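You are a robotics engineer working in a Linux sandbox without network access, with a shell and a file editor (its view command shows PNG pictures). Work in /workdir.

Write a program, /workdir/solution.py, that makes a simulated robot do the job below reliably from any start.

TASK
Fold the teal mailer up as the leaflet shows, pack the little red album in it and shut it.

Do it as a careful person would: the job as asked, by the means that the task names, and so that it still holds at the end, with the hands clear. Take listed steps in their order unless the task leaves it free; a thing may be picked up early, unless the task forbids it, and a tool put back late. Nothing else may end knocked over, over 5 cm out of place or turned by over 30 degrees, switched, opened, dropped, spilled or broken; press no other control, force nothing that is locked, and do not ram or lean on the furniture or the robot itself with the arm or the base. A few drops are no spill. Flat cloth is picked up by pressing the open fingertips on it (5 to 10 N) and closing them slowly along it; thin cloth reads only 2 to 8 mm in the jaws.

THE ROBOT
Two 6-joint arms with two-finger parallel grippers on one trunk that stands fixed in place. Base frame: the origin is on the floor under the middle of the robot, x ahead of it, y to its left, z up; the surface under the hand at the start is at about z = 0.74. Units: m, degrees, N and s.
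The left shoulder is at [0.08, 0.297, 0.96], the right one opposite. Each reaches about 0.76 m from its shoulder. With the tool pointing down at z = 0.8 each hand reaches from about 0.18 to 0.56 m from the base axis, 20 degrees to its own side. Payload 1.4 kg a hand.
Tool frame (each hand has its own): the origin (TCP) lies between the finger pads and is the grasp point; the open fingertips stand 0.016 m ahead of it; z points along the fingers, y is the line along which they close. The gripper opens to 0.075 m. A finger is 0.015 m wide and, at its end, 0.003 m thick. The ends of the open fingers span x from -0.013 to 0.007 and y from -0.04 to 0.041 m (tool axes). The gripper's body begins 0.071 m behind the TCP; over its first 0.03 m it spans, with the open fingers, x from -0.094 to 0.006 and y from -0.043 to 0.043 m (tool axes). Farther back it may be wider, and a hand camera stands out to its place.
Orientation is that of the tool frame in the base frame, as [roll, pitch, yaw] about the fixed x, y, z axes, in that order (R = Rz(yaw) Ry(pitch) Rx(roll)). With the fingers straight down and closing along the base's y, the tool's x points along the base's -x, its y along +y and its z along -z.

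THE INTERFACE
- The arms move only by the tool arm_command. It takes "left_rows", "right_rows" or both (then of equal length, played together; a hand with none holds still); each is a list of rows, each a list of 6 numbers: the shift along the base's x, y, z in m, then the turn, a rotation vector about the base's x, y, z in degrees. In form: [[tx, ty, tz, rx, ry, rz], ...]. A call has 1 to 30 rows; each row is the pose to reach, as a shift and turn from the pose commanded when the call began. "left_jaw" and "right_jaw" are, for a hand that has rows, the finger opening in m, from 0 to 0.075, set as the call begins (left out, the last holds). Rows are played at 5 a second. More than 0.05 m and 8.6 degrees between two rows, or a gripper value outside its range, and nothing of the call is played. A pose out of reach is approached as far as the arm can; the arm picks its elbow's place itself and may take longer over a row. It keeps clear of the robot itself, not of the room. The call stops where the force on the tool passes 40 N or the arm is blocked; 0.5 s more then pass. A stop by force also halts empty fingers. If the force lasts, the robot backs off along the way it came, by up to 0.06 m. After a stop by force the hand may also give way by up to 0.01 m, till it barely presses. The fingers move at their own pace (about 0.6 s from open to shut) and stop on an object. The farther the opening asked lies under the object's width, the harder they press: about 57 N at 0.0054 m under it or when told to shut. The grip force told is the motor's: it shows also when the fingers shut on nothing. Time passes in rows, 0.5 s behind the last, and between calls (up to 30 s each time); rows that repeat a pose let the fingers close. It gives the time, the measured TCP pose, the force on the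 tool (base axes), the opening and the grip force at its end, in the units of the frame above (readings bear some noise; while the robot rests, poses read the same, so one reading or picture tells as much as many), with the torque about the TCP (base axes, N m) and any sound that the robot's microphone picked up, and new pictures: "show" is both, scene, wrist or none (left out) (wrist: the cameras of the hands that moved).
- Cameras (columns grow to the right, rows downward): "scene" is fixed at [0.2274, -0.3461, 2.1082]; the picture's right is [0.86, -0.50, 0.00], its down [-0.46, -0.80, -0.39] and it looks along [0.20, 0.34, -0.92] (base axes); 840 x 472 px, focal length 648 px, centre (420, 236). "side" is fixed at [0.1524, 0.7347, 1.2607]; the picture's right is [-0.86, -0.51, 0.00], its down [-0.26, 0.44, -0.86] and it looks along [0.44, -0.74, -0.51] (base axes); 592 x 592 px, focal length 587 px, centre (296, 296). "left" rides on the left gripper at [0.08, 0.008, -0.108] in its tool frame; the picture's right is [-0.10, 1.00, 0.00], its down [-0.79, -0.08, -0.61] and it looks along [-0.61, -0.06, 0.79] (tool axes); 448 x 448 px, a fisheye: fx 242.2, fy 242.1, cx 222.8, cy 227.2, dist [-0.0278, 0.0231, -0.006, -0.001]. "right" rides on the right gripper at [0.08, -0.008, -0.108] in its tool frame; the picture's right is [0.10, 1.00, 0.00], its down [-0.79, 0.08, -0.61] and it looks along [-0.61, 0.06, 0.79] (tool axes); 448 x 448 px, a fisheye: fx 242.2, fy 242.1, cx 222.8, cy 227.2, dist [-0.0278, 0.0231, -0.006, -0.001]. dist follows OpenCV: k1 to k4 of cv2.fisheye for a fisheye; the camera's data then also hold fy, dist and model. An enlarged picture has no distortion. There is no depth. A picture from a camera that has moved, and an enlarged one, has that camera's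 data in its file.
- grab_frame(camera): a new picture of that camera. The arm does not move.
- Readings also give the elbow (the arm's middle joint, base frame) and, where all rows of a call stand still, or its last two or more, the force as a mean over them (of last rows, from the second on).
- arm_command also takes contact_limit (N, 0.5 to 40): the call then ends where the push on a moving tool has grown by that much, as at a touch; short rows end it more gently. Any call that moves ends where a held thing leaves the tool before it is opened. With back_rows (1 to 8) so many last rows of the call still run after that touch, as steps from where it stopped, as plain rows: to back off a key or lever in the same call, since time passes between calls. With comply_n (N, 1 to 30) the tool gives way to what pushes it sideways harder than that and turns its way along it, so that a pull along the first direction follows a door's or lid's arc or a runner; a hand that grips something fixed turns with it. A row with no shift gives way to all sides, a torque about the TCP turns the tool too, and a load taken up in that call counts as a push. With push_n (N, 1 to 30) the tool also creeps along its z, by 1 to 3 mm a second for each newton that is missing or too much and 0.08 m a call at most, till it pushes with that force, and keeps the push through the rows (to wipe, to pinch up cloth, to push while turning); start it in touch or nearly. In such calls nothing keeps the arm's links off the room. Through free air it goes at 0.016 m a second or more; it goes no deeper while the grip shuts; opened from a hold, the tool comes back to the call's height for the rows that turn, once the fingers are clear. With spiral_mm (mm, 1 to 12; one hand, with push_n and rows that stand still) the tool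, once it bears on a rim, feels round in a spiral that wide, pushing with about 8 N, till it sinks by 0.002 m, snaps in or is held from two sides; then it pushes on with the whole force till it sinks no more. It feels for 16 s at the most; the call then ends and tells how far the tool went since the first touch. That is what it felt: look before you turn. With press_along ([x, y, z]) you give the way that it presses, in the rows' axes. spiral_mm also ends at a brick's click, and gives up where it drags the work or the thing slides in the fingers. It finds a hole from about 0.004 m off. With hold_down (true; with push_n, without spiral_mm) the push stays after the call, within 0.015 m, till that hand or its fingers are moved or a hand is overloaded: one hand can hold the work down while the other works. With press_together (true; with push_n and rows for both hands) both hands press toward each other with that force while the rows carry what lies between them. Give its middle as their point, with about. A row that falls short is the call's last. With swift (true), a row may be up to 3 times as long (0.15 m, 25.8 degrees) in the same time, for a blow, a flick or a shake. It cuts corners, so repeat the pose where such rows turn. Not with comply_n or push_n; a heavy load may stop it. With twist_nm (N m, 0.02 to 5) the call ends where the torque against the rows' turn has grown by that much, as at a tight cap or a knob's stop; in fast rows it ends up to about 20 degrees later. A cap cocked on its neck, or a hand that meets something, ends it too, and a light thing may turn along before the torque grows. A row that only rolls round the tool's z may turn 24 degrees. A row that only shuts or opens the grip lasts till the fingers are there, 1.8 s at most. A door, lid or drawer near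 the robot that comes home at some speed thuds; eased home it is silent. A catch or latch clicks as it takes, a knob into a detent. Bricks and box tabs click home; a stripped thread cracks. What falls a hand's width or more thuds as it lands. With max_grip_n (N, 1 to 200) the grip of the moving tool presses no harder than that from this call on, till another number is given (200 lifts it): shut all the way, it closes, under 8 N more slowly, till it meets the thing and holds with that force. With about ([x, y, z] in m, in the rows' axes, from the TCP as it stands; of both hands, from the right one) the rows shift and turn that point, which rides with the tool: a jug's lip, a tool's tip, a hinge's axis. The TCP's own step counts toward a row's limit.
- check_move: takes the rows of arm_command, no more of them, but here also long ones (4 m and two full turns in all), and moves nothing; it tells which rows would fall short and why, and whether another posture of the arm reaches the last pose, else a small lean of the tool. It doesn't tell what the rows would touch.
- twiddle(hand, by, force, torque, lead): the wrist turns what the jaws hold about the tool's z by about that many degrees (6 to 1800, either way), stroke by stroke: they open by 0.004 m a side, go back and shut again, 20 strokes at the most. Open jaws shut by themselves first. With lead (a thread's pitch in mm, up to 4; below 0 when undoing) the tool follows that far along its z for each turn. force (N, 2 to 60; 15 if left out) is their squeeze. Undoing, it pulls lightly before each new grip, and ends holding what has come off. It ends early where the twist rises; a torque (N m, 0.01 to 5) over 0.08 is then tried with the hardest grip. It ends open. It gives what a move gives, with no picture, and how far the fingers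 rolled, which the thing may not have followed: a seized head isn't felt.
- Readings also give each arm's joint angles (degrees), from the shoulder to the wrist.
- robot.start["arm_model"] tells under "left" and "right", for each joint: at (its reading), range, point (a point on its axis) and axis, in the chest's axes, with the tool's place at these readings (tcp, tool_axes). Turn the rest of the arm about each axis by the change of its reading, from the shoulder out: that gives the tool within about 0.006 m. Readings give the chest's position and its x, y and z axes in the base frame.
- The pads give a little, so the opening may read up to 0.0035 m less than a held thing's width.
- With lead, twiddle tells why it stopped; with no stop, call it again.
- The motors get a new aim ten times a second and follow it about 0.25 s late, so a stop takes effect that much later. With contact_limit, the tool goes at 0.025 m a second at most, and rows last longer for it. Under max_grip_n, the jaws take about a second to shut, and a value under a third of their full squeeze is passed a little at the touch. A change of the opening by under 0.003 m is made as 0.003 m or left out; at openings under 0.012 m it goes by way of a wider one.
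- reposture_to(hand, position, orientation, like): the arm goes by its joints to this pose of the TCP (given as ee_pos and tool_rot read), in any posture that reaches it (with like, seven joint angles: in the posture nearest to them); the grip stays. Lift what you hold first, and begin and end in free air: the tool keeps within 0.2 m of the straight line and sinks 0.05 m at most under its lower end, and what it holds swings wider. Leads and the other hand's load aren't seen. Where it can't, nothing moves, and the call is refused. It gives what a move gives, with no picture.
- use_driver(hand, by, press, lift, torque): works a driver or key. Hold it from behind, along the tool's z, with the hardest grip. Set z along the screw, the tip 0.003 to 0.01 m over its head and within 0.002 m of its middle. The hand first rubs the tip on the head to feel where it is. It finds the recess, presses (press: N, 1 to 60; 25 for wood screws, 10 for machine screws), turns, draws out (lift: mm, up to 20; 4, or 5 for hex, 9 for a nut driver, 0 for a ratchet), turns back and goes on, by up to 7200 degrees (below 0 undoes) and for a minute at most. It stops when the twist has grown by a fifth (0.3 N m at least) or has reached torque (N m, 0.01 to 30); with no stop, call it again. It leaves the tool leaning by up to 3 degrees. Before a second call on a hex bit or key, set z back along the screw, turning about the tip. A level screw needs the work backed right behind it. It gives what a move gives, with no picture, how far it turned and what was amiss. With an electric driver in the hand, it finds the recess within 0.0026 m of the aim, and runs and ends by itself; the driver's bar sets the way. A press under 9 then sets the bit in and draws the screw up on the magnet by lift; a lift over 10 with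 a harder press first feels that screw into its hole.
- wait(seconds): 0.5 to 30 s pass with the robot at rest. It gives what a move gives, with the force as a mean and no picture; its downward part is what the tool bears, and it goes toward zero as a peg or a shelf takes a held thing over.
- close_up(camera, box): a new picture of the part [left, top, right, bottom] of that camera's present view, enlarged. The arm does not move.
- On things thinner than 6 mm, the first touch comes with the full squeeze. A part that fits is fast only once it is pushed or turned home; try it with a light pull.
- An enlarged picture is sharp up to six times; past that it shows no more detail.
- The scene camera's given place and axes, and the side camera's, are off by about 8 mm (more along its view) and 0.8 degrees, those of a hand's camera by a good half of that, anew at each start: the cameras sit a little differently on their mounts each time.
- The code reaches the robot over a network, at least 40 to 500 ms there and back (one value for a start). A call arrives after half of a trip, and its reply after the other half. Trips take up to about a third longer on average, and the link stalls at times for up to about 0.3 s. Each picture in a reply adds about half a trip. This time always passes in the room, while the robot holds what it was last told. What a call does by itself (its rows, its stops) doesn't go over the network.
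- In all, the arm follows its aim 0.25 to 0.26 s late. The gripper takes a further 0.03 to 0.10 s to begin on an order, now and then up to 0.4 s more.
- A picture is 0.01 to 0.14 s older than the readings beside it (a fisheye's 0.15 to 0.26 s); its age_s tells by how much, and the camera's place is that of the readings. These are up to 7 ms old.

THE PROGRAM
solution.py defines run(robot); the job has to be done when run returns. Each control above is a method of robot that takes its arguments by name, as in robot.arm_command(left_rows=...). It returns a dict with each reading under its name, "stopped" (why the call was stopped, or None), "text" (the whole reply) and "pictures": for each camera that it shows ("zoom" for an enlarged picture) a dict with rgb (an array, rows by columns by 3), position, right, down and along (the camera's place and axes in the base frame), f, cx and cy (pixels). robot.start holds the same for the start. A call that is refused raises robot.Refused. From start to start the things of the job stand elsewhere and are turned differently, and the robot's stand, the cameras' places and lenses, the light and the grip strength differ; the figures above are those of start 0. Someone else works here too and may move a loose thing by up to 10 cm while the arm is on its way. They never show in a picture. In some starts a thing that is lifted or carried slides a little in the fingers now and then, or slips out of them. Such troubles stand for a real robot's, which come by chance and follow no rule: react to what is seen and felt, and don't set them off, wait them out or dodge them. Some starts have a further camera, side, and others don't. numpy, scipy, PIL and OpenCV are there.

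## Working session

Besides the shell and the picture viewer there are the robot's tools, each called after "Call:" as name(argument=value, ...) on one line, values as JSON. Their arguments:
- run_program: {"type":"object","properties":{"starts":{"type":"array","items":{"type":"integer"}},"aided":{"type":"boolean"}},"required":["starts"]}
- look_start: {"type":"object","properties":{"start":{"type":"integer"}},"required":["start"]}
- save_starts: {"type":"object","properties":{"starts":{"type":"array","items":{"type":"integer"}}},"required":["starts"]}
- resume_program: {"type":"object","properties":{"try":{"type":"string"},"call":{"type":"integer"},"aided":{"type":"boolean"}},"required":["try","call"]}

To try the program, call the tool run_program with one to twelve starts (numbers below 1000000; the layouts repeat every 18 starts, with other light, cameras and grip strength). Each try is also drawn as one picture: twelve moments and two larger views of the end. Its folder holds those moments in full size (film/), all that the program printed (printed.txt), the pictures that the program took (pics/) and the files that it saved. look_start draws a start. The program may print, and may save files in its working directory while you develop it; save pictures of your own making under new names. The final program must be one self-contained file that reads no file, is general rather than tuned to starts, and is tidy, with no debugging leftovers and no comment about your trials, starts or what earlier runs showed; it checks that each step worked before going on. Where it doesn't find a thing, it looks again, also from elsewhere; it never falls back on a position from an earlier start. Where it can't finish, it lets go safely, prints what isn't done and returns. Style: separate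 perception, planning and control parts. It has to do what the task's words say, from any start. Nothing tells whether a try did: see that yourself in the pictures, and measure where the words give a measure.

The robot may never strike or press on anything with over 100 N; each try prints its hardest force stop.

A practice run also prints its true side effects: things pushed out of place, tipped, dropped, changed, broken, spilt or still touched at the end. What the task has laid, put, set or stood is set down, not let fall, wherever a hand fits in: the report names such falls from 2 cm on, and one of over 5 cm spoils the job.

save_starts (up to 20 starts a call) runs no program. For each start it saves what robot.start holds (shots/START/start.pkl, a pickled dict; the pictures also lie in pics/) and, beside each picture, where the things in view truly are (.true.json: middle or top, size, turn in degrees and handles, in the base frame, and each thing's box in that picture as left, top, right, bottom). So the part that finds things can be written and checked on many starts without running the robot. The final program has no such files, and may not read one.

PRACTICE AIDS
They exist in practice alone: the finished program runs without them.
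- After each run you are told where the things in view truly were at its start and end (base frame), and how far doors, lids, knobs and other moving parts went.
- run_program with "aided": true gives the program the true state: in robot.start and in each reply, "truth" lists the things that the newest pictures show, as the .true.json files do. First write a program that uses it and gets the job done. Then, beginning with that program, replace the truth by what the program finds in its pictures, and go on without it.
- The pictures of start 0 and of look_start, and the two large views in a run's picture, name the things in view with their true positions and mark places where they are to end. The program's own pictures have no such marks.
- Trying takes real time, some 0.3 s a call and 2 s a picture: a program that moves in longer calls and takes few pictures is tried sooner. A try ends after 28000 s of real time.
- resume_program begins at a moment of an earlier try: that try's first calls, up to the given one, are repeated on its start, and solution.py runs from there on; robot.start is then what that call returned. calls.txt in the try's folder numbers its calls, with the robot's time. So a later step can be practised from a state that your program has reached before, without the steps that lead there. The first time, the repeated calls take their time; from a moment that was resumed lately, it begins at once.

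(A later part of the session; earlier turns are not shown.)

```bash
cd /workdir; ls; ls src dev dev/old; wc -l src/*.py; cat solution.py; cat dev/harness.py
```

```text
dev
pics
runs
shots
solution.py
src
start0
dev:
__pycache__
dry.py
harness.py
mont.py
n.sh
old
show.sh
t1.py
t2.py
t3.py

dev/old:
box.py
cal1.py
cal2.py
cal3.py
dry.py
geom.py
kin.py
lag.py
lib.py
ops.py
plan.py
rect.py
rect2.py
rect3.py
rect4.py
survey.py
t.py

src:
__pycache__
a_math.py
b_mailer.py
c_arm.py
d_see.py
e_plan.py
f_control.py
g_job.py
h_fold.py
   71 src/a_math.py
  146 src/b_mailer.py
  113 src/c_arm.py
  313 src/d_see.py
  147 src/e_plan.py
  172 src/f_control.py
  192 src/g_job.py
  278 src/h_fold.py
 1432 total
import sys; sys.path.insert(0,'/workdir/dev')
from harness import *
def run(robot): steps(robot,STEPS)
"""dev wrapper: notes, truth comparison, overlays, state save/resume"""
import sys,pickle,time,os,traceback,copy; sys.path.insert(0,'/workdir/src')
import g_job,f_control,e_plan,d_see,h_fold
from h_fold import *
np.set_printoptions(precision=1,suppress=True,linewidth=200)
LOG=open('notes.txt','a')
def note(*a): print(*a,file=LOG,flush=True)
ab=lambda k:''.join(w[0] for w in k.split())
TRUE={'front wall':'front','back wall':'back','lid':'lid','tuck flap':'tuck'}
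for s in ('left','right'): TRUE.update({f'{s} front ear':f'{s} front ear',f'{s} back ear':f'{s} back ear',f'{s} lid wing':f'{s} wing',f'{s} outer wall':f'{s} outer',f'{s} wall top':f'{s} top',f'{s} inner wall':f'{s} inner'})
class Proxy:
    def __init__(s,robot,side=True):
        s.robot=robot; s.n=0; s.truth={}; s.Refused=robot.Refused; s.start=dict(robot.start); s.last=robot.start; s.take(robot.start)
        if not side: s.start['pictures']={k:v for k,v in s.start['pictures'].items() if k!='side'}
    def take(s,r):
        if 'left_ee_pos' in r: s.last=r
        for t in r.get('truth') or []: s.truth[t['name'].replace('teal mailer ','')]=dict(t,n=s.n)
    def __getattr__(s,name):
        def call(**k):
            s.n+=1; r=getattr(s.robot,name)(**k); s.take(r)
            extra=[l[:150] for l in r['text'].split('\n') if l and not any(l.startswith(x) for x in ('time','left_','right_','chest','left joints allow','right joints allow','stops so far'))] if name=='arm_command' else []
            if extra: note('   !',s.n,extra)
            return r
        return call
G={}
def draw(view,m,size=400):
    im=np.ascontiguousarray(view.data['rgb'][...,::-1]).copy(); st=m.stacked(); P=rim_points(st); px=view.project(P); vis=unhidden(st,rim_points(st,out=1.0),view.position)
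    for p,v in zip(px,vis):
        if v and np.abs(p).max()<5000: cv2.circle(im,(int(p[0]*8),int(p[1]*8)),7,(255,0,255),-1,cv2.LINE_AA,3)
    H,W=im.shape[:2]
    if W>H: c=int(np.clip(np.median(px[:,0]),H//2,W-H//2)); im=im[:,c-H//2:c+H//2]
    return cv2.resize(im,(size,size),interpolation=cv2.INTER_AREA)
def compare(box,since):
    R=G['robot']; T=R.truth; out=[]; m=T.get('teal mailer')
    if m and m['n']>=since:
        off=G.get('off',np.zeros(3)); p=turn(EZ*off[2])@(np.array([*m['centre'][:2],0])*1000-G.get('c0',ZERO))+G.get('c0',ZERO)+[*off[:2],0]
        out.append(f"dxy={(box.origin-p)[:2].round().astype(int)} dyaw={box['yaw']-m['yaw']-off[2]:.0f} tilt={m['tilt']}")
    for k,v in T.items():
        if k in TRUE and v['n']>=since and (abs(v['now'])>4 or abs(box[TRUE[k]])>4) and not (TRUE[k] in G['bench'].locked and abs(v['now']-90)<3):
            e=box[TRUE[k]]-v['now']; out.append(f"{ab(TRUE[k])}={v['now']:.0f}"+(f"({e:+.0f})" if abs(e)>=2.5 else ''))
    return ' '.join(out)
def fit_logged(views,box,spread):
    R=G['robot']; t=time.time(); fit=d_see.fit_mailer(views,box,spread); m=fit.box
    note(f"  [{R.n}] look {m.origin[:2].round().astype(int)} {m['yaw']:.0f} z{m['z']-TABLE:.0f} p{m['pitch']:.0f} r{m['roll']:.0f} n{fit.agreeing} |",compare(m,R.n-len(views)+1) if R.truth else ' '.join(f"{ab(k)}={m[k]:.0f}" for k in HINGES if abs(m[k])>4 and k not in G['bench'].locked))
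    cv2.imwrite(f'look_{R.n:04d}.jpg',np.hstack([draw(v,m) for v in views]))
    pickle.dump(([({k:(cv2.imencode('.png',x)[1] if k=='rgb' else x) for k,x in v.data.items()},v.position,v.axes) for v in views],dict(box),spread,dict(m),{k:v for k,v in R.truth.items() if v['n']>R.n-len(views)},G.get('off'),G.get('c0')),open(f'look_{R.n:04d}.pkl','wb'))
    return fit
def say(tag,hand,tip=TIP):
    b=G['bench']; a=b.hands[hand]; p=a.pose; r=G['robot'].last
    note(f"  [{G['robot'].n}] {tag} {hand[0]} {b.box.own(p.p+p.R@tip).round().astype(int)} e={((p.p-a.aim.p)@b.box.axes).round().astype(int)} F={(np.array(r[hand+'_contact_force'])@b.box.axes).round().astype(int)} w={a.opening:.1f}")
def way_logged(hand,*a,**k):
    t=time.time(); way,cost=e_plan.plan_way(hand,*a,**k)
    if cost>3: note(f'    [{G["robot"].n}] travel {hand} cost {cost:.1f}')
    return way,cost
def album_logged(views,*a,**k):
    A=d_see.find_album(views,*a,**k); t=G['robot'].truth.get('little red album')
    note(f'  [{G["robot"].n}] album',A and (A.centre.round(),round(A.yaw)),(A.centre[:2]-np.array(t['centre'][:2])*1000-G.get('off',ZERO)[:2],round(wrap(A.yaw-t['yaw'],180))) if A and t else ''); return A
def solve_logged(S,box):
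    out=d_see.solve_arm_errors(S,box); pickle.dump((S,dict(box)),open('sightings.pkl','wb')); t=G['robot'].truth.get('teal mailer')
    if t: G['c0']=np.array([*t['centre'][:2],0])*1000; G['off']=np.r_[out[1].origin[:2]-G['c0'][:2],out[1]['yaw']-t['yaw']]
    note('  calib',[len(v) for v in S.values()],f'misfit {out[2]:.2f}','off',G.get('off')); return out
g_job.fit_mailer=fit_logged; g_job.plan_way=way_logged; g_job.find_album=album_logged; g_job.solve_arm_errors=solve_logged; g_job.say=say; g_job.note=note
def save(name):
    b=G['bench']; R=G['robot']
    st=dict(n=R.n,arms=b.hands.arms,offsets=b.eyes.offsets,fixed={k:v.data for k,v in b.eyes.fixed.items()},bench={k:v for k,v in vars(b).items() if k not in('hands','eyes')},G={k:G[k] for k in('off','c0') if k in G})
    pickle.dump(st,open(f'state_{R.n}.pkl','wb')); note(f'=== {name} done at call {R.n}')
for M in (g_job,h_fold): M.mark=save; M.say=say; M.note=note
def begin(robot,resume=None,side=True):
    R=G['robot']=Proxy(robot,side)
    if resume:
        st=pickle.load(open(f'/workdir/runs/{resume[0]}/state_{resume[1]}.pkl','rb')); R.n=st['n']; G.update(st['G'])
        b=Bench.__new__(Bench); b.hands=Hands.__new__(Hands); b.hands.robot=R; b.hands.heard=''; b.hands.arms=st['arms']
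        b.eyes=Eyes.__new__(Eyes); b.eyes.robot=R; b.eyes.hands=b.hands; b.eyes.offsets=st['offsets']; b.eyes.fixed={k:View(v) for k,v in st['fixed'].items() if side or k=='scene'}; vars(b).update(st['bench'])
    else: b=Bench(R)
    G['bench']=b; return b
def steps(robot,names,resume=None,side=True):
    b=begin(robot,resume,side)
    for f in names:
        try: f(b)
        except Setback as e: note('SETBACK',f.__name__,e,'at call',G['robot'].n); return
        except Exception: note(traceback.format_exc()[-900:]); return
        save(f.__name__)
```

```bash
cd /workdir; cat src/a_math.py src/b_mailer.py src/c_arm.py
```

```text
from collections import namedtuple

import cv2
import numpy as np
from scipy.optimize import least_squares
from scipy.spatial import cKDTree
from scipy.spatial.transform import Rotation

EX, EY, EZ = np.eye(3)
ZERO = np.zeros(3)
TABLE = 740.0


class Setback(Exception):
    """A step did not work out."""


def require(condition, complaint):
    if not condition:
        raise Setback(complaint)


def cos(deg):
    return np.cos(np.radians(deg))


def sin(deg):
    return np.sin(np.radians(deg))


def vec(*values):
    return np.array(values, float)


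def norm(v):
    return float(np.sqrt(np.dot(v, v)))


def unit(v):
    return np.asarray(v, float) / norm(v)


def cross(a, b):
    return vec(a[1] * b[2] - a[2] * b[1], a[2] * b[0] - a[0] * b[2], a[0] * b[1] - a[1] * b[0])


def azimuth(v):
    return np.degrees(np.arctan2(v[1], v[0]))


def bearing(deg):
    return vec(cos(deg), sin(deg), 0)


def wrap(deg, period=360):
    return (deg + period / 2) % period - period / 2


def turn(v):
    """Rotation matrix of a rotation vector in degrees."""
    return cv2.Rodrigues(np.radians(np.asarray(v, float)))[0]


def turn_of(R):
    return Rotation.from_matrix(R).as_rotvec(degrees=True)


def frame(z, x_hint):
    z = unit(z)
    x = unit(x_hint - z * (z @ x_hint))
    return np.array([x, cross(z, x), z]).T
from a_math import *

CARD = 3.0


def arc(cx, cy, radius, start, end, n=6):
    return [(cx + radius * cos(a), cy + radius * sin(a)) for a in np.linspace(start, end, n)]


def blank():
    """Panels of the flat blank: parent, a point of the crease, the way out from it, outline."""
    panels = {
        "base": (None, None, None, [(-93.2, -59), (93.2, -59), (93.2, 59), (-93.2, 59)]),
        "front": ("base", (0, -59), -EY, [(-90, -59), (-90, -111.3), *arc(0, -111.3, 10, 180, 0), (90, -111.3), (90, -59)]),
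        "back": ("base", (0, 59), EY, [(-90, 59), (90, 59), (90, 112.3), (-90, 112.3)]),
        "lid": ("back", (0, 112.3), EY, [(-82, 112.3), (82, 112.3), (82, 226.7), (-82, 226.7)]),
        "tuck": ("lid", (0, 226.7), EY, [(-77.5, 226.7), (77.5, 226.7), *arc(57.5, 253, 20, 0, 90), *arc(-57.5, 253, 20, 90, 180)]),
    }
    ear = [(89.9, 61.5), (141, 61.5), (145, 65), (145, 93), (120, 108), (89.9, 109.5)]
    inner = [(153.1, 56), (204.5, 53)]
    halves = {
        "front ear": ("front", 89.9, [(x, -y) for x, y in ear]),
        "back ear": ("back", 89.9, ear),
        "wing": ("lid", 82, [(82, 115), (95, 119.5), (110, 135), (126, 165), (126, 204), (82, 219)]),
        "outer": ("base", 93.2, [(93.2, -59.5), (146.4, -59.5), (146.4, 59.5), (93.2, 59.5)]),
        "top": ("outer", 146.4, [(146.4, -56.3), (153.1, -56.3), (153.1, 56.3), (146.4, 56.3)]),
        "inner": ("top", 153.1, inner + [(x, -y) for x, y in inner[::-1]]),
    }
    for side, k in (("left", -1), ("right", 1)):
        for name, (parent, crease, outline) in halves.items():
            parent = parent if parent in panels else f"{side} {parent}"
            panels[f"{side} {name}"] = (parent, (k * crease, 0), k * EX, [(k * x, y) for x, y in outline])
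    return panels


PANELS = blank()
HINGES = list(PANELS)[1:]
POSE = ["x", "y", "z", "yaw", "pitch", "roll"]


def paint_blank():
    """Panel number of each square millimetre of the flat blank, -1 beside it."""
    image = np.full((500, 500), -1, "i2")
    for i, (*_, outline) in enumerate(PANELS.values()):
        cv2.fillPoly(image, [np.round((np.array(outline) + BLANK_ORIGIN) * 8).astype("i4")], i, shift=3)
    return image


BLANK_ORIGIN = vec(250, 170)
BLANK = paint_blank()


def panel_at(points):
    cell = np.clip(np.nan_to_num(points[..., :2]) + BLANK_ORIGIN + 0.5, 0, 499).astype(int)
    return BLANK[cell[..., 1], cell[..., 0]]


class Rim:
    """Points along all outlines in the flat blank."""

    def __init__(self, step=4.0):
        rows = []
        for i, (*_, outline) in enumerate(PANELS.values()):
            corners = np.array(outline, float)
            if cv2.contourArea(corners.astype("f4"), True) < 0:
                corners = corners[::-1]
            for a, b in zip(corners, np.roll(corners, -1, 0)):
                n, d = int(np.ceil(norm(b - a) / step)), unit(b - a)
                rows += [(*(a + (b - a) * t / n), CARD / 2, d[1], -d[0], 0, i, t) for t in range(n)]
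        rows = np.array(rows)
        self.point, self.normal, self.panel = rows[:, :3], rows[:, 3:6], rows[:, 6].astype(int)
        self.corner = rows[:, 7] == 0
        beyond = panel_at(self.point + 1.5 * self.normal)
        parent = np.array([-9] + [list(PANELS).index(PANELS[name][0]) for name in HINGES])
        self.cut = (beyond < 0) | ((parent[beyond] != self.panel) & (parent[self.panel] != beyond))


RIM = Rim()


class Mailer(dict):
    """Pose and crease angles. Own frame: origin under the base's middle, x to the right, y to the back."""

    def but(self, changes=(), **more):
        return Mailer({**self, **dict(changes), **more})

    def toward(self, other, share):
        return Mailer({name: value + (other[name] - value) * share for name, value in self.items()})

    def level(self):
        return self.but(z=TABLE, pitch=0, roll=0)

    def tipped(self, pivot, **angles):
        """With another pitch or roll, turned about a point of the base."""
        box = self.but(angles)
        return box.but(zip("xyz", self.origin + (self.axes - box.axes) @ pivot))

    @property
    def origin(self):
        return vec(self["x"], self["y"], self["z"])

    @property
    def axes(self):
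        return turn(EZ * self["yaw"]) @ turn([self["pitch"], self["roll"], 0])

    def own(self, point):
        return (point - self.origin) @ self.axes

    def spot(self, panel, x, y, z=CARD / 2):
        """Where a point of the flat blank is now, in the mailer's own frame."""
        R, t = self.frames()[panel]
        return self.own(R @ vec(x, y, z) + t)

    def frames(self):
        """Rotation and shift that carry each panel from the flat blank into the base frame."""
        frames = {"base": (self.axes, self.origin)}
        for name in HINGES:
            parent, point, out, _ = PANELS[name]
            (Rp, tp), pivot, R = frames[parent], vec(*point, CARD / 2), turn(cross(out, EZ) * self[name])
            frames[name] = (Rp @ R, tp + Rp @ (pivot - R @ pivot))
        return frames

    def stacked(self):
        R, t = zip(*self.frames().values())
        return np.array(R), np.array(t)

    def cloud(self):
        grid = np.mgrid[-210:210:6, -115:275:6, 1.5:2].reshape(3, -1).T
        grid = grid[panel_at(grid) >= 0]
        points, panel = np.vstack([grid, RIM.point]), np.r_[panel_at(grid), RIM.panel]
        R, t = self.stacked()
        return np.einsum("nij,nj->ni", R[panel], points) + t[panel]


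def flat_mailer(x, y, yaw):
    return Mailer(dict.fromkeys(POSE + HINGES, 0.0), x=x, y=y, z=TABLE, yaw=yaw)


ALBUM_SIZE = vec(56, 90, 22)
Album = namedtuple("Album", "centre yaw")


def album_corners(album):
    """The four upper corners, then the four lower ones."""
    signs = np.array([(x, y, z) for z in (1, -1) for x, y in ((1, 1), (-1, 1), (-1, -1), (1, -1))])
    return (signs * ALBUM_SIZE / 2) @ turn(EZ * album.yaw).T + album.centre
from a_math import *

HANDS = ("left", "right")
SIDE = {"left": -1, "right": 1}
OTHER = {"left": "right", "right": "left"}
SHOULDER = {"left": vec(60, 300, 960), "right": vec(60, -300, 960)}
LIMITS = np.array([[-140, 140], [-88, 118], [22, 175], [-88, 88], [-88, 88], [-118, 118.0]])
UPPER_ARM, FOREARM, WRIST, ELBOW_BEND = 264.0, 252.2, 74.1, 13.76
WRIST_TO_TCP = vec(44, 0, 166.2)
TIP = vec(-2, 0, 15.5)
BACKLASH = vec(0.17, 0.1, 0.1, 0.1, 0.1, 0.1)

Pose = namedtuple("Pose", "p R force", defaults=[ZERO])


def joints(hand, pose):
    """Azimuth, shoulder, elbow, wrist pitch, wrist yaw and roll. Too far a pose gives an elbow beyond its limit."""
    wrist = pose.p - pose.R @ WRIST_TO_TCP - SHOULDER[hand]
    heading = azimuth(wrist)
    R = turn(-EZ * heading) @ pose.R
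    pitch = np.degrees(np.arctan2(R[0, 2], R[2, 2])) % 360
    out, up = np.hypot(*wrist[:2]) - 20 - WRIST * sin(pitch), wrist[2] - WRIST * cos(pitch)
    c = (out ** 2 + up ** 2 - UPPER_ARM ** 2 - FOREARM ** 2) / (2 * UPPER_ARM * FOREARM)
    elbow = np.degrees(np.arccos(max(c, -1)) if c < 1 else 1 - c)
    bend = max(elbow, LIMITS[2, 0] - ELBOW_BEND)
    shoulder = azimuth((up, out)) - azimuth((UPPER_ARM + FOREARM * cos(bend), FOREARM * sin(bend)))
    x = vec(cos(pitch), 0, -sin(pitch))
    return vec(heading, shoulder, elbow + ELBOW_BEND, pitch - shoulder - bend - ELBOW_BEND,
               np.degrees(np.arcsin(np.clip(R[1, 2], -1, 1))), azimuth((R[:, 0] @ x, R[:, 0] @ cross(R[:, 2], x))))


def linkage(hand, q):
    """The tool's pose, and a point and the axis of each joint."""
    pitch = q[1] + q[2] + q[3]
    links = [vec(sin(a), 0, cos(a)) for a in (q[1], q[1] + q[2] - ELBOW_BEND, pitch)]
    points = np.cumsum([ZERO, 20 * EX, UPPER_ARM * links[0], FOREARM * links[1], WRIST * links[2], ZERO], 0)
    z, x0 = links[2] * cos(q[4]) + EY * sin(q[4]), vec(cos(pitch), 0, -sin(pitch))
    x = x0 * cos(q[5]) + cross(z, x0) * sin(q[5])
    A = turn(EZ * q[0])
    R, points = A @ np.array([x, cross(z, x), z]).T, points @ A.T + SHOULDER[hand]
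    return Pose(points[4] + R @ WRIST_TO_TCP, R), points, np.array([EZ, EY, EY, EY, -x0, z]) @ A.T


def margin(hand, pose):
    """Degrees from the nearest joint limit."""
    q = joints(hand, pose)
    return min((q - LIMITS[:, 0]).min(), (LIMITS[:, 1] - q).min())


class ArmErrors:
    """How an arm differs from its readings: joint zeros, shift and tilt of its foot, seat of its camera."""

    USUAL = vec(0, 1, 0, 0, 0, 0, 0, 0, 0, 0, -1, 0, 0, 0, 0, 0, 0)
    SPREAD = vec(0.6, 0.8, 0.5, 2, 2, 2, 8, 5, 5, 0.4, 0.4, 5, 5, 5, 0.5, 0.5, 0.5)

    def __init__(self, hand, values=np.zeros(17)):
        self.hand, self.zeros, self.shift, self.seat = hand, values[:6], values[6:9], values[11:]
        self.tilt = turn([*values[9:11], 0])

    def true_pose(self, reading, travel):
        """travel holds the sign of each joint's last motion."""
        p, R, _ = linkage(self.hand, joints(self.hand, reading) + self.zeros - BACKLASH * travel)[0]
        return Pose(self.tilt @ (p - SHOULDER[self.hand]) + SHOULDER[self.hand] + self.shift, self.tilt @ R)

    def read_joints(self, pose):
        p = self.tilt.T @ (pose.p - self.shift - SHOULDER[self.hand]) + SHOULDER[self.hand]
        return joints(self.hand, Pose(p, self.tilt.T @ pose.R)) - self.zeros

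    def true_camera(self, position, axes, reading, travel):
        true = self.true_pose(reading, travel)
        R = true.R @ reading.R.T
        return true.p + R @ (position - reading.p + axes @ self.seat[:3]), R @ axes @ turn(self.seat[3:])


def block(near, far, step):
    """Points on the frustum between two rectangles, each given as x0, x1, y0, y1, z."""
    points, layers = [], np.linspace(near, far, int(abs(near[4] - far[4]) / step) + 2)
    for x0, x1, y0, y1, z in layers:
        for x in np.linspace(x0, x1, int((x1 - x0) / step) + 2):
            points += [(x, y, z) for y in np.linspace(y0, y1, int((y1 - y0) / step) + 2)
                       if x in (x0, x1) or y in (y0, y1) or z in (near[4], far[4])]
    return np.array(points)


def tube(a, b, radius, step=16):
    around = np.linspace(0, 360, max(3, int(6.3 * radius / step)), endpoint=False)
    ring = np.c_[cos(around), sin(around), 0 * around] @ frame(b - a, vec(3, 5, 8)).T * radius
    return np.vstack([(np.linspace(a, b, int(norm(b - a) / step) + 2)[:, None] + ring).reshape(-1, 3), a, b])


FINGER = np.vstack([block((-8, 5, 0, 2.5, 16), (-35, 6, 0, 11, -20), 8), block((-35, 6, 0, 11, -20), (-60, 6, 0, 26, -48), 14),
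                    block((-60, 6, 0, 26, -48), (-94, 6, 0, 26, -58), 16), block((-94, 6, 0, 26, -58), (-94, 6, 0, 26, -75), 18)])
PALM = np.vstack([block((-94, 6, -43, 43, -71), (-94, 6, -43, 43, -95), 16), tube(vec(-44, 0, -90), vec(-44, 0, -195), 30),
                  block((70, 98, -20, 20, -100), (70, 98, -20, 20, -130), 15), tube(vec(-15, 0, -140), vec(80, 0, -120), 7),
                  block((-95, -70, -12, 12, -95), (-95, -70, -12, 12, -125), 15)])


def hand_points(pose, opening):
    finger = FINGER + EY * opening / 2
    return np.vstack([finger, finger * [1, -1, 1], PALM]) @ pose.R.T + pose.p


def wrist_points(hand, pose):
    _, points, axes = linkage(hand, joints(hand, pose))
    return np.vstack([tube(points[4] + 20 * axes[4], points[4] + 85 * axes[4], 32),
                      tube(points[3] + 40 * axes[4], points[4] + 40 * axes[4], 35),
                      tube(points[3] - 35 * axes[3], points[3] + 35 * axes[3], 35), tube(points[2], points[3], 35, 25)])


def trunk_gap(points):
    """Least distance to the plate that carries the arms."""
    outside = np.maximum(np.maximum(vec(-100, -390, 850) - points, points - vec(135, 390, 895)), 0)
    return np.linalg.norm(outside, axis=1).min()
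```

```bash
cd /workdir; cat src/d_see.py src/e_plan.py
```

```text
from b_mailer import *
from c_arm import *

TEAL, WOOD = 0.62, 0.17


class View:
    """A picture with its camera. tint is 0 on the table, about 0.3 on grey things and 1 on teal card."""

    def __init__(self, picture):
        self.data = picture
        self.position = 1000 * np.array(picture["position"], float)
        self.axes = frame(picture["along"], np.array(picture["right"], float))
        self.rgb = cv2.GaussianBlur(np.asarray(picture["rgb"], "f4"), (0, 0), 0.8) + 6
        self.size = self.rgb.shape[:2]
        tint = np.log((self.rgb[..., 1] + self.rgb[..., 2]) / 2 / self.rgb[..., 0])
        wood = tint[(tint < -0.27) & (tint > -0.75) & (self.rgb[..., 0] > 90)]
        self.table_tint = float(np.median(wood)) if wood.size > 500 else -0.5
        self.tint = np.where(self.rgb.max(2) > 20, tint - self.table_tint, 0.35).astype("f4")
        evidence = (self.tint > TEAL).astype("f4") - (self.tint < WOOD)
        self.evidence = cv2.resize(evidence, None, fx=0.25, fy=0.25, interpolation=cv2.INTER_AREA)

    def move(self, offset):
        """Shift (mm) and turn (degrees) the camera in its own axes."""
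        self.position, self.axes = self.position + self.axes @ offset[:3], self.axes @ turn(offset[3:])

    def project(self, points, offset=None):
        d = self.data
        c = (points - self.position) @ self.axes
        if offset is not None:
            c = (c - offset[:3]) @ turn(offset[3:])
        if d.get("dist") is None:
            xy = c[..., :2] / np.maximum(c[..., 2:], 1.0)
        else:
            r = np.hypot(c[..., :1], c[..., 1:2]) + 1e-9
            a = np.arctan2(r, c[..., 2:])
            xy = c[..., :2] / r * a * np.polyval([*d["dist"][::-1], 1], np.minimum(a, 1.5) ** 2)
        return xy * [d["f"], d.get("fy") or d["f"]] + [d["cx"] - 0.5, d["cy"] - 0.5]

    def red(self):
        r, g, b = self.rgb.transpose(2, 0, 1)
        return cv2.morphologyEx(((g - b < 0.3 * (r - b)) & (self.tint < 0)).astype("u1"), cv2.MORPH_OPEN, np.ones((2, 2)))

    def density(self, points):
        """Pixels per millimetre."""
        return self.data["f"] / np.linalg.norm(points - self.position, axis=-1)


def sample(image, pixels, outside):
    pixels = pixels.astype("f4")
    return cv2.remap(image, pixels[..., 0], pixels[..., 1], cv2.INTER_LINEAR, borderValue=outside)


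def painted(polygons, shape, scale=1.0):
    mask = np.zeros(shape, "u1")
    for polygon in polygons:
        cv2.fillPoly(mask, [np.clip((polygon + 0.5) * scale * 8 - 4, -30000, 30000).astype("i4")], 1, shift=3)
    return mask


def by_panel(pixels):
    return np.split(pixels, np.flatnonzero(np.diff(RIM.panel)) + 1)


def rim_points(stacked, lift=0.0, chosen=slice(None), out=0.0):
    """Outline points in the base frame, lift mm above the middle of the card and out mm beyond the edge."""
    R, t = stacked
    panel = RIM.panel[chosen]
    local = RIM.point[chosen] + out * RIM.normal[chosen] + np.multiply.outer(lift, EZ)
    return np.einsum("nij,nj->ni", R[panel], local) + t[panel]


def unhidden(stacked, points, eye):
    """Which of the points no panel hides from the eye."""
    R, t = stacked
    near = np.einsum("pji,pnj->pni", R, points - t[:, None]) - EZ * CARD / 2
    far = (np.einsum("pji,pj->pi", R, eye - t) - EZ * CARD / 2)[:, None]
    hit = near + (far - near) * (near[..., 2:] / (near[..., 2:] - far[..., 2:] + 1e-9))
    crossed = (near[..., 2] * far[..., 2] < 0) & (np.abs(near[..., 2]) > 0.5)
    return ~(crossed & (panel_at(hit) == np.arange(len(R))[:, None])).any(0)


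Matches = namedtuple("Matches", "chosen lift target normal density")


def rim_profiles(view, stacked, offset, lift):
    """Pixels of the outline points, outward normals in the picture, pixels per mm, and which points can be used."""
    points = rim_points(stacked, lift)
    pixels, density = view.project(points, offset), view.density(points)
    along = pixels - np.roll(pixels, 1, 0)
    length = np.linalg.norm(along, axis=1)
    normal = along[:, ::-1] * [1, -1] / (length[:, None] + 1e-9)
    outward = view.project(rim_points(stacked, lift, out=1.0), offset) - pixels
    normal *= np.where(np.sum(normal * outward, 1) < 0, -1, 1)[:, None]
    inside = ((pixels > 0) & (pixels < view.size[::-1])).all(1)
    return pixels, normal, density, inside & ~RIM.corner & (length > density)


def match_silhouette(view, stacked, offset, reach):
    """Pair points of the model's silhouette with the edge of the teal, looking up to reach mm away."""
    R, t = stacked
    lift = (np.sign(np.einsum("ni,ni->n", R[:, :, 2], view.position - t) - CARD / 2) * CARD / 2)[RIM.panel]
    pixels, normal, density, usable = rim_profiles(view, stacked, offset, lift)
    beside = sample(painted(by_panel(pixels), view.size), pixels[:, None] + normal[:, None] * vec(2.5, 5)[:, None], 1)
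    chosen = np.flatnonzero(usable & (beside.max(1) == 0))
    if not chosen.size:
        return None
    pixels, normal, density = pixels[chosen], normal[chosen], density[chosen]
    half = int(min(60, reach * density.max())) + 6
    steps = np.arange(-half, half + 1.0)
    line = pixels[:, None] + normal[:, None] * steps[:, None]
    tint = sample(view.tint, line, 0.35)
    teal = tint > TEAL
    edge = np.zeros_like(teal)
    edge[:, 5:-6] = teal[:, 4:-7] & teal[:, 5:-6] & ~teal[:, 6:-5] & ~teal[:, 7:-4] & ~teal[:, 9:-2]
    rows, k = np.arange(len(chosen)), np.argmin(np.where(edge, np.abs(steps), 1e3), 1).clip(5, len(steps) - 7)
    window = line[rows[:, None], k[:, None] + np.arange(-2, 5)]
    colour = sample(view.rgb, window, 0)
    level = (colour[..., 1] + colour[..., 2]) / 2 - colour[..., 0] * np.exp(view.table_tint + 0.5)
    shift = steps[k] - 2.5 + np.clip((level - level[:, -1:]) / (level[:, :1] - level[:, -1:] + 1e-3), 0, 1).sum(1)
    bright = colour[:, -1].min(1) > 110
    unshaded = (tint[rows, k + 4] < WOOD) | (shift > 1.5) | (bright & (reach < 10))
    framed = ((window[:, -1] > 1) & (window[:, -1] < np.subtract(view.size[::-1], 2))).all(1)
    good = edge[rows, k] & (np.abs(shift) < reach * density + 1) & unshaded & framed
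    return Matches(chosen[good], lift[chosen[good]], (pixels + normal * shift[:, None])[good], normal[good], density[good])


def match_cut_edges(view, stacked, offset, reach):
    """Pair cut edges that face the camera with brown lines that have teal on both sides."""
    pixels, normal, density, usable = rim_profiles(view, stacked, offset, 0.0)
    points = rim_points(stacked)
    width = np.abs(np.sum((view.project(rim_points(stacked, CARD), offset) - pixels) * normal, 1))
    facing = np.sum((rim_points(stacked, out=1.0) - points) * (view.position - points), 1) > 0
    chosen = np.flatnonzero(usable & RIM.cut & facing & (width > 1.5) & (width < 24))
    chosen = chosen[unhidden(stacked, rim_points(stacked, 0.0, chosen, 1.0), view.position)]
    if not chosen.size:
        return None
    pixels, normal, density = pixels[chosen], normal[chosen], density[chosen]
    pace = np.maximum(width[chosen], 3) / 4
    half = int(min(50, (reach * density / pace).max())) + 6
    steps = np.arange(-half, half + 1.0) * pace[:, None]
    line = pixels[:, None] + normal[:, None] * steps[..., None]
    sideways = (normal[:, ::-1] * [1, -1] * density[:, None])[:, None]
    tint = np.mean([sample(view.tint, line + sideways * s, 0.35) for s in (-2, 0, 2)], 0)
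    flanks = np.minimum(np.roll(tint, 4, 1), np.roll(tint, -4, 1))
    dip = np.where(flanks > TEAL, flanks - (tint + np.roll(tint, 1, 1) + np.roll(tint, -1, 1)) / 3, 0)
    peak = (dip > 0.3) & (dip >= np.roll(dip, 1, 1)) & (dip >= np.roll(dip, -1, 1))
    peak[:, :4] = peak[:, -4:] = False
    rows, k = np.arange(len(chosen))[:, None], np.argmin(np.where(peak, np.abs(steps), 1e3), 1).clip(4, 2 * half - 4)[:, None]
    window = k + np.arange(-3, 4)
    depth = np.maximum(flanks[rows, k] - tint[rows, window], 1e-3)
    shift = (depth * steps[rows, window]).sum(1) / depth.sum(1)
    good = peak[rows, k][:, 0] & (np.abs(shift) < reach * density + 1)
    return Matches(chosen[good], np.zeros(good.sum()), (pixels + normal * shift[:, None])[good], normal[good], density[good])


Fit = namedtuple("Fit", "box offsets information agreeing")


def fit_edges(views, box, spread, camera_spread=None, reaches=(12, 12, 8, 8, 5, 5, 3, 3), start=None):
    """Fit the entries of box named in spread to the card's edges; with camera_spread also each camera's offset."""
    names = list(spread)
    cameras = np.tile(np.repeat(camera_spread, 3), len(views)) if camera_spread else np.zeros(0)
    prior, sigma = np.r_[[box[n] for n in names], 0 * cameras], np.r_[list(spread.values()), cameras]
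    x = np.r_[[(start or box)[n] for n in names], 0 * cameras]

    def unpack(x):
        return box.but(zip(names, x)), list(x[len(names):].reshape(-1, 6)) or [None] * len(views)

    def misfit(x, pairs):
        model, offsets = unpack(x)
        stacked = model.stacked()
        return np.concatenate([np.zeros(0)] + [
            np.sum((views[i].project(rim_points(stacked, m.lift, m.chosen), offsets[i]) - m.target) * m.normal, 1) / m.density
            for i, m in pairs])

    for reach in reaches:
        model, offsets = unpack(x)
        stacked = model.stacked()
        pairs = [(i, m) for i, view in enumerate(views) for match in (match_silhouette, match_cut_edges)
                 if (m := match(view, stacked, offsets[i], reach))]
        error = misfit(x, pairs)
        J = np.array([misfit(x + 0.01 * e, pairs) - error for e in np.eye(len(x))]).T / 0.01
        step = np.zeros(len(x))
        for _ in range(4):
            weight = 0.3 / (1 + ((error + J @ step) / (reach / 3)) ** 2) / max(1, reach / 5) ** 2
            information = J.T @ (J * weight[:, None]) + np.diag(sigma ** -2.0)
            step = -np.linalg.solve(information, J.T @ (weight * error) + (x - prior) / sigma ** 2)
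        x = x + step
    return Fit(*unpack(x), information, int((np.abs(error + J @ step) < 1.5).sum()))


def overlap(views, box):
    """Area in square millimetres of teal under the model's silhouette, less that of bare table."""
    points = rim_points(box.stacked())
    return sum(16 * float(view.evidence[painted(by_panel(view.project(points)), view.evidence.shape, 0.25) > 0].sum())
               / max(view.density(box.origin), 1.2) ** 2 for view in views)


def search(score, values, spread, rounds=(1.0, 0.5, 0.25)):
    """Improve the dict of values one entry at a time, with steps in proportion to its spread."""
    best = score(values)
    for scale in rounds:
        for name, sigma in spread.items():
            centre = values
            for k in (-2, -1, 1, 2):
                trial = {**centre, name: centre[name] + k * scale * sigma}
                if (merit := score(trial)) > best:
                    best, values = merit, trial
    return values


def fit_mailer(views, box, spread):
    """Refine the expected state: roughly by areas where it is very uncertain, then by edges."""
    rough = {name: sigma for name, sigma in spread.items() if sigma >= (6 if name in POSE else 8)}
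    start = search(lambda m: overlap(views, Mailer(m)) - 60 * sum(((m[n] - box[n]) / s) ** 2 for n, s in rough.items()),
                   box, rough, (1.0, 0.7, 0.5, 0.25))
    fits = [fit_edges(views, box, spread, start=guess) for guess in ([box, start] if rough else [box])]
    return max(fits, key=lambda fit: fit.agreeing + overlap(views, fit.box) / 30)


def top_view(view, image, height, step, outside=0):
    """The picture laid onto a level plane; rows run along x from 0, columns along y from -600."""
    grid = np.mgrid[0:1000:step, -600:600:step, height:height + 1][..., 0].transpose(1, 2, 0)
    return sample(image, view.project(grid), outside)


def find_flat_mailer(views, step=5):
    """Best place of the flat blank on the table, and the share of it that is seen as teal."""
    seen = np.clip(sum(top_view(v, (v.tint > TEAL).astype("f4") - (v.tint < WOOD), TABLE + CARD, step) for v in views), -1, 1)
    found = []
    for yaw in range(-250, 110, 4):
        outline = rim_points(flat_mailer(0, 0, yaw).stacked())[:, 1::-1] / step + 60
        shape = painted(by_panel(outline), (121, 121)).astype("f4")
        _, best, _, (column, row) = cv2.minMaxLoc(cv2.filter2D(seen, -1, shape / shape.sum(), borderType=cv2.BORDER_CONSTANT))
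        found.append((best, row * step, column * step - 600, yaw))
    share, x, y, yaw = max(found)
    return flat_mailer(x, y, yaw), share


def find_album(views, floor=TABLE):
    """The album lying flat at that height, or None."""
    reds = [view.red() for view in views]
    top = floor + ALBUM_SIZE[2]
    candidates = []
    for view, red in zip(views, reds):
        seen = cv2.morphologyEx(top_view(view, red, top, 2), cv2.MORPH_CLOSE, np.ones((5, 5)))
        for contour in cv2.findContours(seen, cv2.RETR_EXTERNAL, cv2.CHAIN_APPROX_SIMPLE)[0]:
            (column, row), (a, b), angle = cv2.minAreaRect(contour)
            if 15 < min(a, b) and max(a, b) < 70:
                candidates.append(dict(x=2 * row, y=2 * column - 600, yaw=-angle + (90 if a < b else 0)))

    def album(values):
        return Album(vec(values["x"], values["y"], top - ALBUM_SIZE[2] / 2), values["yaw"])

    def patch(view, red, values):
        """Red around the album's place, with the print on its cover filled in."""
        near = painted([view.project(album(values).centre + 90 * np.array([bearing(a) for a in range(0, 360, 30)]))], view.size)
        points = cv2.findNonZero(red & near)
        return np.zeros_like(red) if points is None else painted([cv2.convexHull(points)[:, 0]], view.size)

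    def score(values, patches):
        total = 0
        for view, red in zip(views, patches):
            corners = view.project(album_corners(album(values))).astype("f4")
            cover, body = painted([corners[:4]], view.size) > 0, painted([cv2.convexHull(corners)[:, 0]], view.size) > 0
            bare = cover & (red == 0) & (view.tint < WOOD)
            total += (int(red[body].sum()) + 0.2 * int(red[cover].sum()) - int(bare.sum())) / view.density(album(values).centre) ** 2
        return total

    results = []
    for guess in candidates:
        if all(np.hypot(guess["x"] - other["x"], guess["y"] - other["y"]) > 40 for _, other in results):
            patches = [patch(view, red, guess) for view, red in zip(views, reds)]
            values = search(lambda v: score(v, patches), guess, dict(x=6, y=6, yaw=10), (1, 0.5, 0.25, 0.12, 0.06))
            results.append((score(values, patches), values))
    merit, values = max(results, key=lambda result: result[0], default=(0, None))
    return album(values) if merit > 2500 else None


Sighting = namedtuple("Sighting", "reading travel nominal position axes weight")


def sight_camera(view, box):
    """Where the camera truly is, judged by the flat mailer, with the weight of that finding; None if it is not seen."""
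    fit = fit_edges([view], box, {}, (12, 4), (35, 35, 25, 25, 15, 15, 8, 8, 5, 3, 3))
    if fit.agreeing < 90:
        return None
    view.move(fit.offsets[0])
    covariance = np.linalg.inv(fit.information) + np.diag(np.repeat([0.4, 0.07], 3) ** 2)
    return view.position, view.axes, np.linalg.cholesky(np.linalg.inv(covariance)).T


def solve_arm_errors(sightings, box):
    """Errors of both arms, and the mailer's place, that explain the sightings of each hand's camera."""
    def placed(x):
        return box.but(x=box["x"] + x[0], y=box["y"] + x[1], yaw=box["yaw"] + x[2])

    def errors(x):
        return {hand: ArmErrors(hand, ArmErrors.USUAL + values) for hand, values in zip(HANDS, np.split(x[3:], 2))}

    def misfit(x):
        moved, rows = placed(x), []
        R = box.axes @ moved.axes.T
        for hand, arm in errors(x).items():
            for s in sightings[hand]:
                position, axes = arm.true_camera(*s.nominal, s.reading, s.travel)
                shift = R @ (position - moved.origin) + box.origin - s.position
                rows.append(s.weight @ np.r_[shift @ s.axes, turn_of(s.axes.T @ R @ axes)])
        return np.r_[np.concatenate(rows), x / np.r_[20, 20, 3, ArmErrors.SPREAD, ArmErrors.SPREAD]]

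    solution = least_squares(misfit, np.zeros(37), loss="soft_l1", f_scale=2.0, max_nfev=12, ftol=1e-3)
    return errors(solution.x), placed(solution.x), float(np.median(np.abs(solution.fun)))
from d_see import *


def tool(lean, toward, x_heading):
    """Fingers down, then leaned so that they point toward one azimuth; the tool's x began along the other."""
    return turn(cross(bearing(toward), EZ) * lean) @ frame(-EZ, bearing(x_heading))


def hand_tool(hand, lean, toward, x_heading):
    """As tool for the right hand, mirrored for the left."""
    return tool(lean, toward, x_heading) if hand == "right" else tool(lean, 180 - toward, 180 - x_heading)


def pad(opening):
    """The end of the finger on the tool's y side; a negative opening gives the other one."""
    return vec(-2, opening / 2, 16)


def at(box, point, R, tip=TIP, force=ZERO):
    """The pose with its tip at a point; point, orientation and force are in the mailer's frame."""
    R = box.axes @ R
    return Pose(box.origin + box.axes @ np.asarray(point, float) - R @ tip, R, box.axes @ np.asarray(force, float))


def reach_out(hand, point, lean, force=ZERO):
    """Fingertips at a point of the base frame, leaning away from the hand's shoulder."""
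    out = azimuth(point - SHOULDER[hand])
    R = tool(lean, out, out + 180)
    return Pose(point - R @ TIP, R, np.asarray(force, float))


def drawn_back(pose, distance):
    return Pose(pose.p - pose.R[:, 2] * distance, pose.R)


def shifted(pose, shift):
    return Pose(pose.p + shift, pose.R, pose.force)


def rest_pose(hand):
    return reach_out(hand, vec(260, -400 * SIDE[hand], 905), 0)


class Pinch(namedtuple("Pinch", "panel x y heading flip z", defaults=[CARD / 2])):
    """A grip on a panel: place of the TCP and heading of the fingers in the flat blank; flip is the side of the tool's y."""

    def pose(self, box, force=ZERO):
        R, t = box.frames()[self.panel]
        z, y = bearing(self.heading), self.flip * EZ
        return Pose(R @ vec(self.x, self.y, self.z) + t, R @ np.array([cross(y, z), y, z]).T, box.axes @ np.asarray(force, float))

    def as_held(self, box, pose):
        R, t = box.frames()[self.panel]
        x, y, _ = (pose.p - t) @ R
        return self._replace(x=x, y=y, heading=self.heading + wrap(azimuth(pose.R[:, 2] @ R) - self.heading))


def plan_way(hand, start, goal, opening, things, other_hand, room=25.0):
    """Poses that lead through free air from start to goal, and what is left of the cost of coming near anything."""
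    trees = cKDTree(things), cKDTree(other_hand)
    q0, q1, rotation = joints(hand, start), joints(hand, goal), turn_of(goal.R @ start.R.T)
    tips = start.p + start.R @ TIP, goal.p + goal.R @ TIP

    def way(x, by_joints):
        for t in np.linspace(0, 1, 13)[1:]:
            s = np.clip((t - x[6]) / (1 - x[6] - x[7]), 0, 1)
            R = linkage(hand, q0 + (q1 - q0) * s)[0].R if by_joints and t < 1 else turn(rotation * s) @ start.R
            detour = [np.interp(t, [0, 0.25, 0.75, 1], [0, a, b, 0]) for a, b in zip(x[:3], x[3:6])]
            yield Pose(tips[0] * (1 - t) + tips[1] * t + detour - R @ TIP, R)

    def gaps(pose):
        points = hand_points(pose, opening)
        body = np.vstack([points, wrist_points(hand, pose)])
        return vec(trees[0].query(body, distance_upper_bound=room)[0].min(),
                   trees[1].query(body, distance_upper_bound=room + 15)[0].min() - 15,
                   points[:, 2].min() - TABLE + 5, trunk_gap(points), 4 * margin(hand, pose))

    def cost(x, by_joints, bound):
        total, q = (norm(x[:3]) + norm(x[3:6])) / 330, q0
        for pose in list(way(x, by_joints))[:-1]:
            before, q = q, joints(hand, pose)
            total += max(0, np.abs(q - before).max() - 25) / 5 + 10 * np.sum(np.maximum(0, 1 - gaps(pose) / room) ** 2)
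            if total > bound:
                break
        return total

    best = (1e9, None, None)
    for by_joints in (False, True):
        for up in (0, 50, 100):
            x = vec(0, 0, up, 0, 0, up, 0.1, 0.1)
            best = min(best, (cost(x, by_joints, best[0]), x, by_joints), key=lambda entry: entry[0])
    random = np.random.default_rng(0)
    for _ in range(150):
        if best[0] < 0.8:
            break
        x = best[1] + random.normal(size=8) * np.repeat([30, 0.1], [6, 2]) * (random.random(8) < 0.5)
        x[6:] = np.clip(x[6:], 0, 0.4)
        by_joints = best[2] ^ (random.random() < 0.15)
        best = min(best, (cost(x, by_joints, best[0]), x, by_joints), key=lambda entry: entry[0])
    return list(way(*best[1:])), best[0]


def freedom(hand, pose, opening=0.0, other_hand=None):
    """Millimetres of room toward the robot's body and its joint limits."""
    room = 4 * margin(hand, pose)
    if room > 0:
        points = hand_points(pose, opening)
        room = min(room, trunk_gap(points))
        if other_hand is not None:
            room = min(room, cKDTree(other_hand).query(points)[0].min() - 15)
    return room


def survey_poses(hand, box, random):
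    """Endless varied poses over the work place from which the hand's camera sees the flat mailer."""
    middle = box.origin + 50 * box.axes[:, 1]
    while True:
        R = turn(-90 * EZ) @ hand_tool(hand, random.uniform(0, 60), random.uniform(60, 260), random.uniform(-180, 180))
        tip = random.uniform([280, -110 - 40 * SIDE[hand], TABLE + 60], [500, 190 - 40 * SIDE[hand], TABLE + 150])
        pose = Pose(tip - R @ TIP, R)
        sight = middle - pose.p - R @ vec(80, 0, -108)
        if unit(sight) @ R @ vec(-0.61, 0, 0.79) > 0.8 and norm(sight) > 200 and freedom(hand, pose, 75) > 40:
            points = hand_points(pose, 75)
            if points[:, 2].min() > TABLE + 50 and points[:, 0].max() < 560:
                yield pose


def drag_plan(box, goal):
    """A spot on the flat blank and a lean for each hand's fingertips, and the mailer's states on the way."""
    steps = int(max(norm(goal.origin - box.origin) / 20, abs(goal["yaw"] - box["yaw"]) / 8)) + 1
    states = [box.toward(goal, share) for share in np.linspace(0, 1, steps + 1)]

    def room(choice):
        least = 40
        for state in states[:-1:2] + states[-1:]:
            left, right = (reach_out(hand, state.origin + state.axes @ spot, lean) for hand, (spot, lean) in zip(HANDS, choice))
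            least = min(least, freedom("left", left), freedom("right", right, 0, hand_points(left, 0)))
        return least

    lefts = [(vec(x, y, CARD), lean) for x, y in ((-125, 0), (-110, 85), (-50, 150)) for lean in (20, 5)]
    rights = [(vec(x, y, CARD), lean) for x, y in ((120, 0), (165, 10)) for lean in (20, 35)]
    return dict(zip(HANDS, max(((a, b) for a in lefts for b in rights), key=room))), states


def least_lean(hand, points):
    """The smallest lean with which the fingertips reach all the points."""
    return max(range(10, 80, 5), key=lambda lean: min(10, *(margin(hand, reach_out(hand, p, lean)) for p in points)))
```

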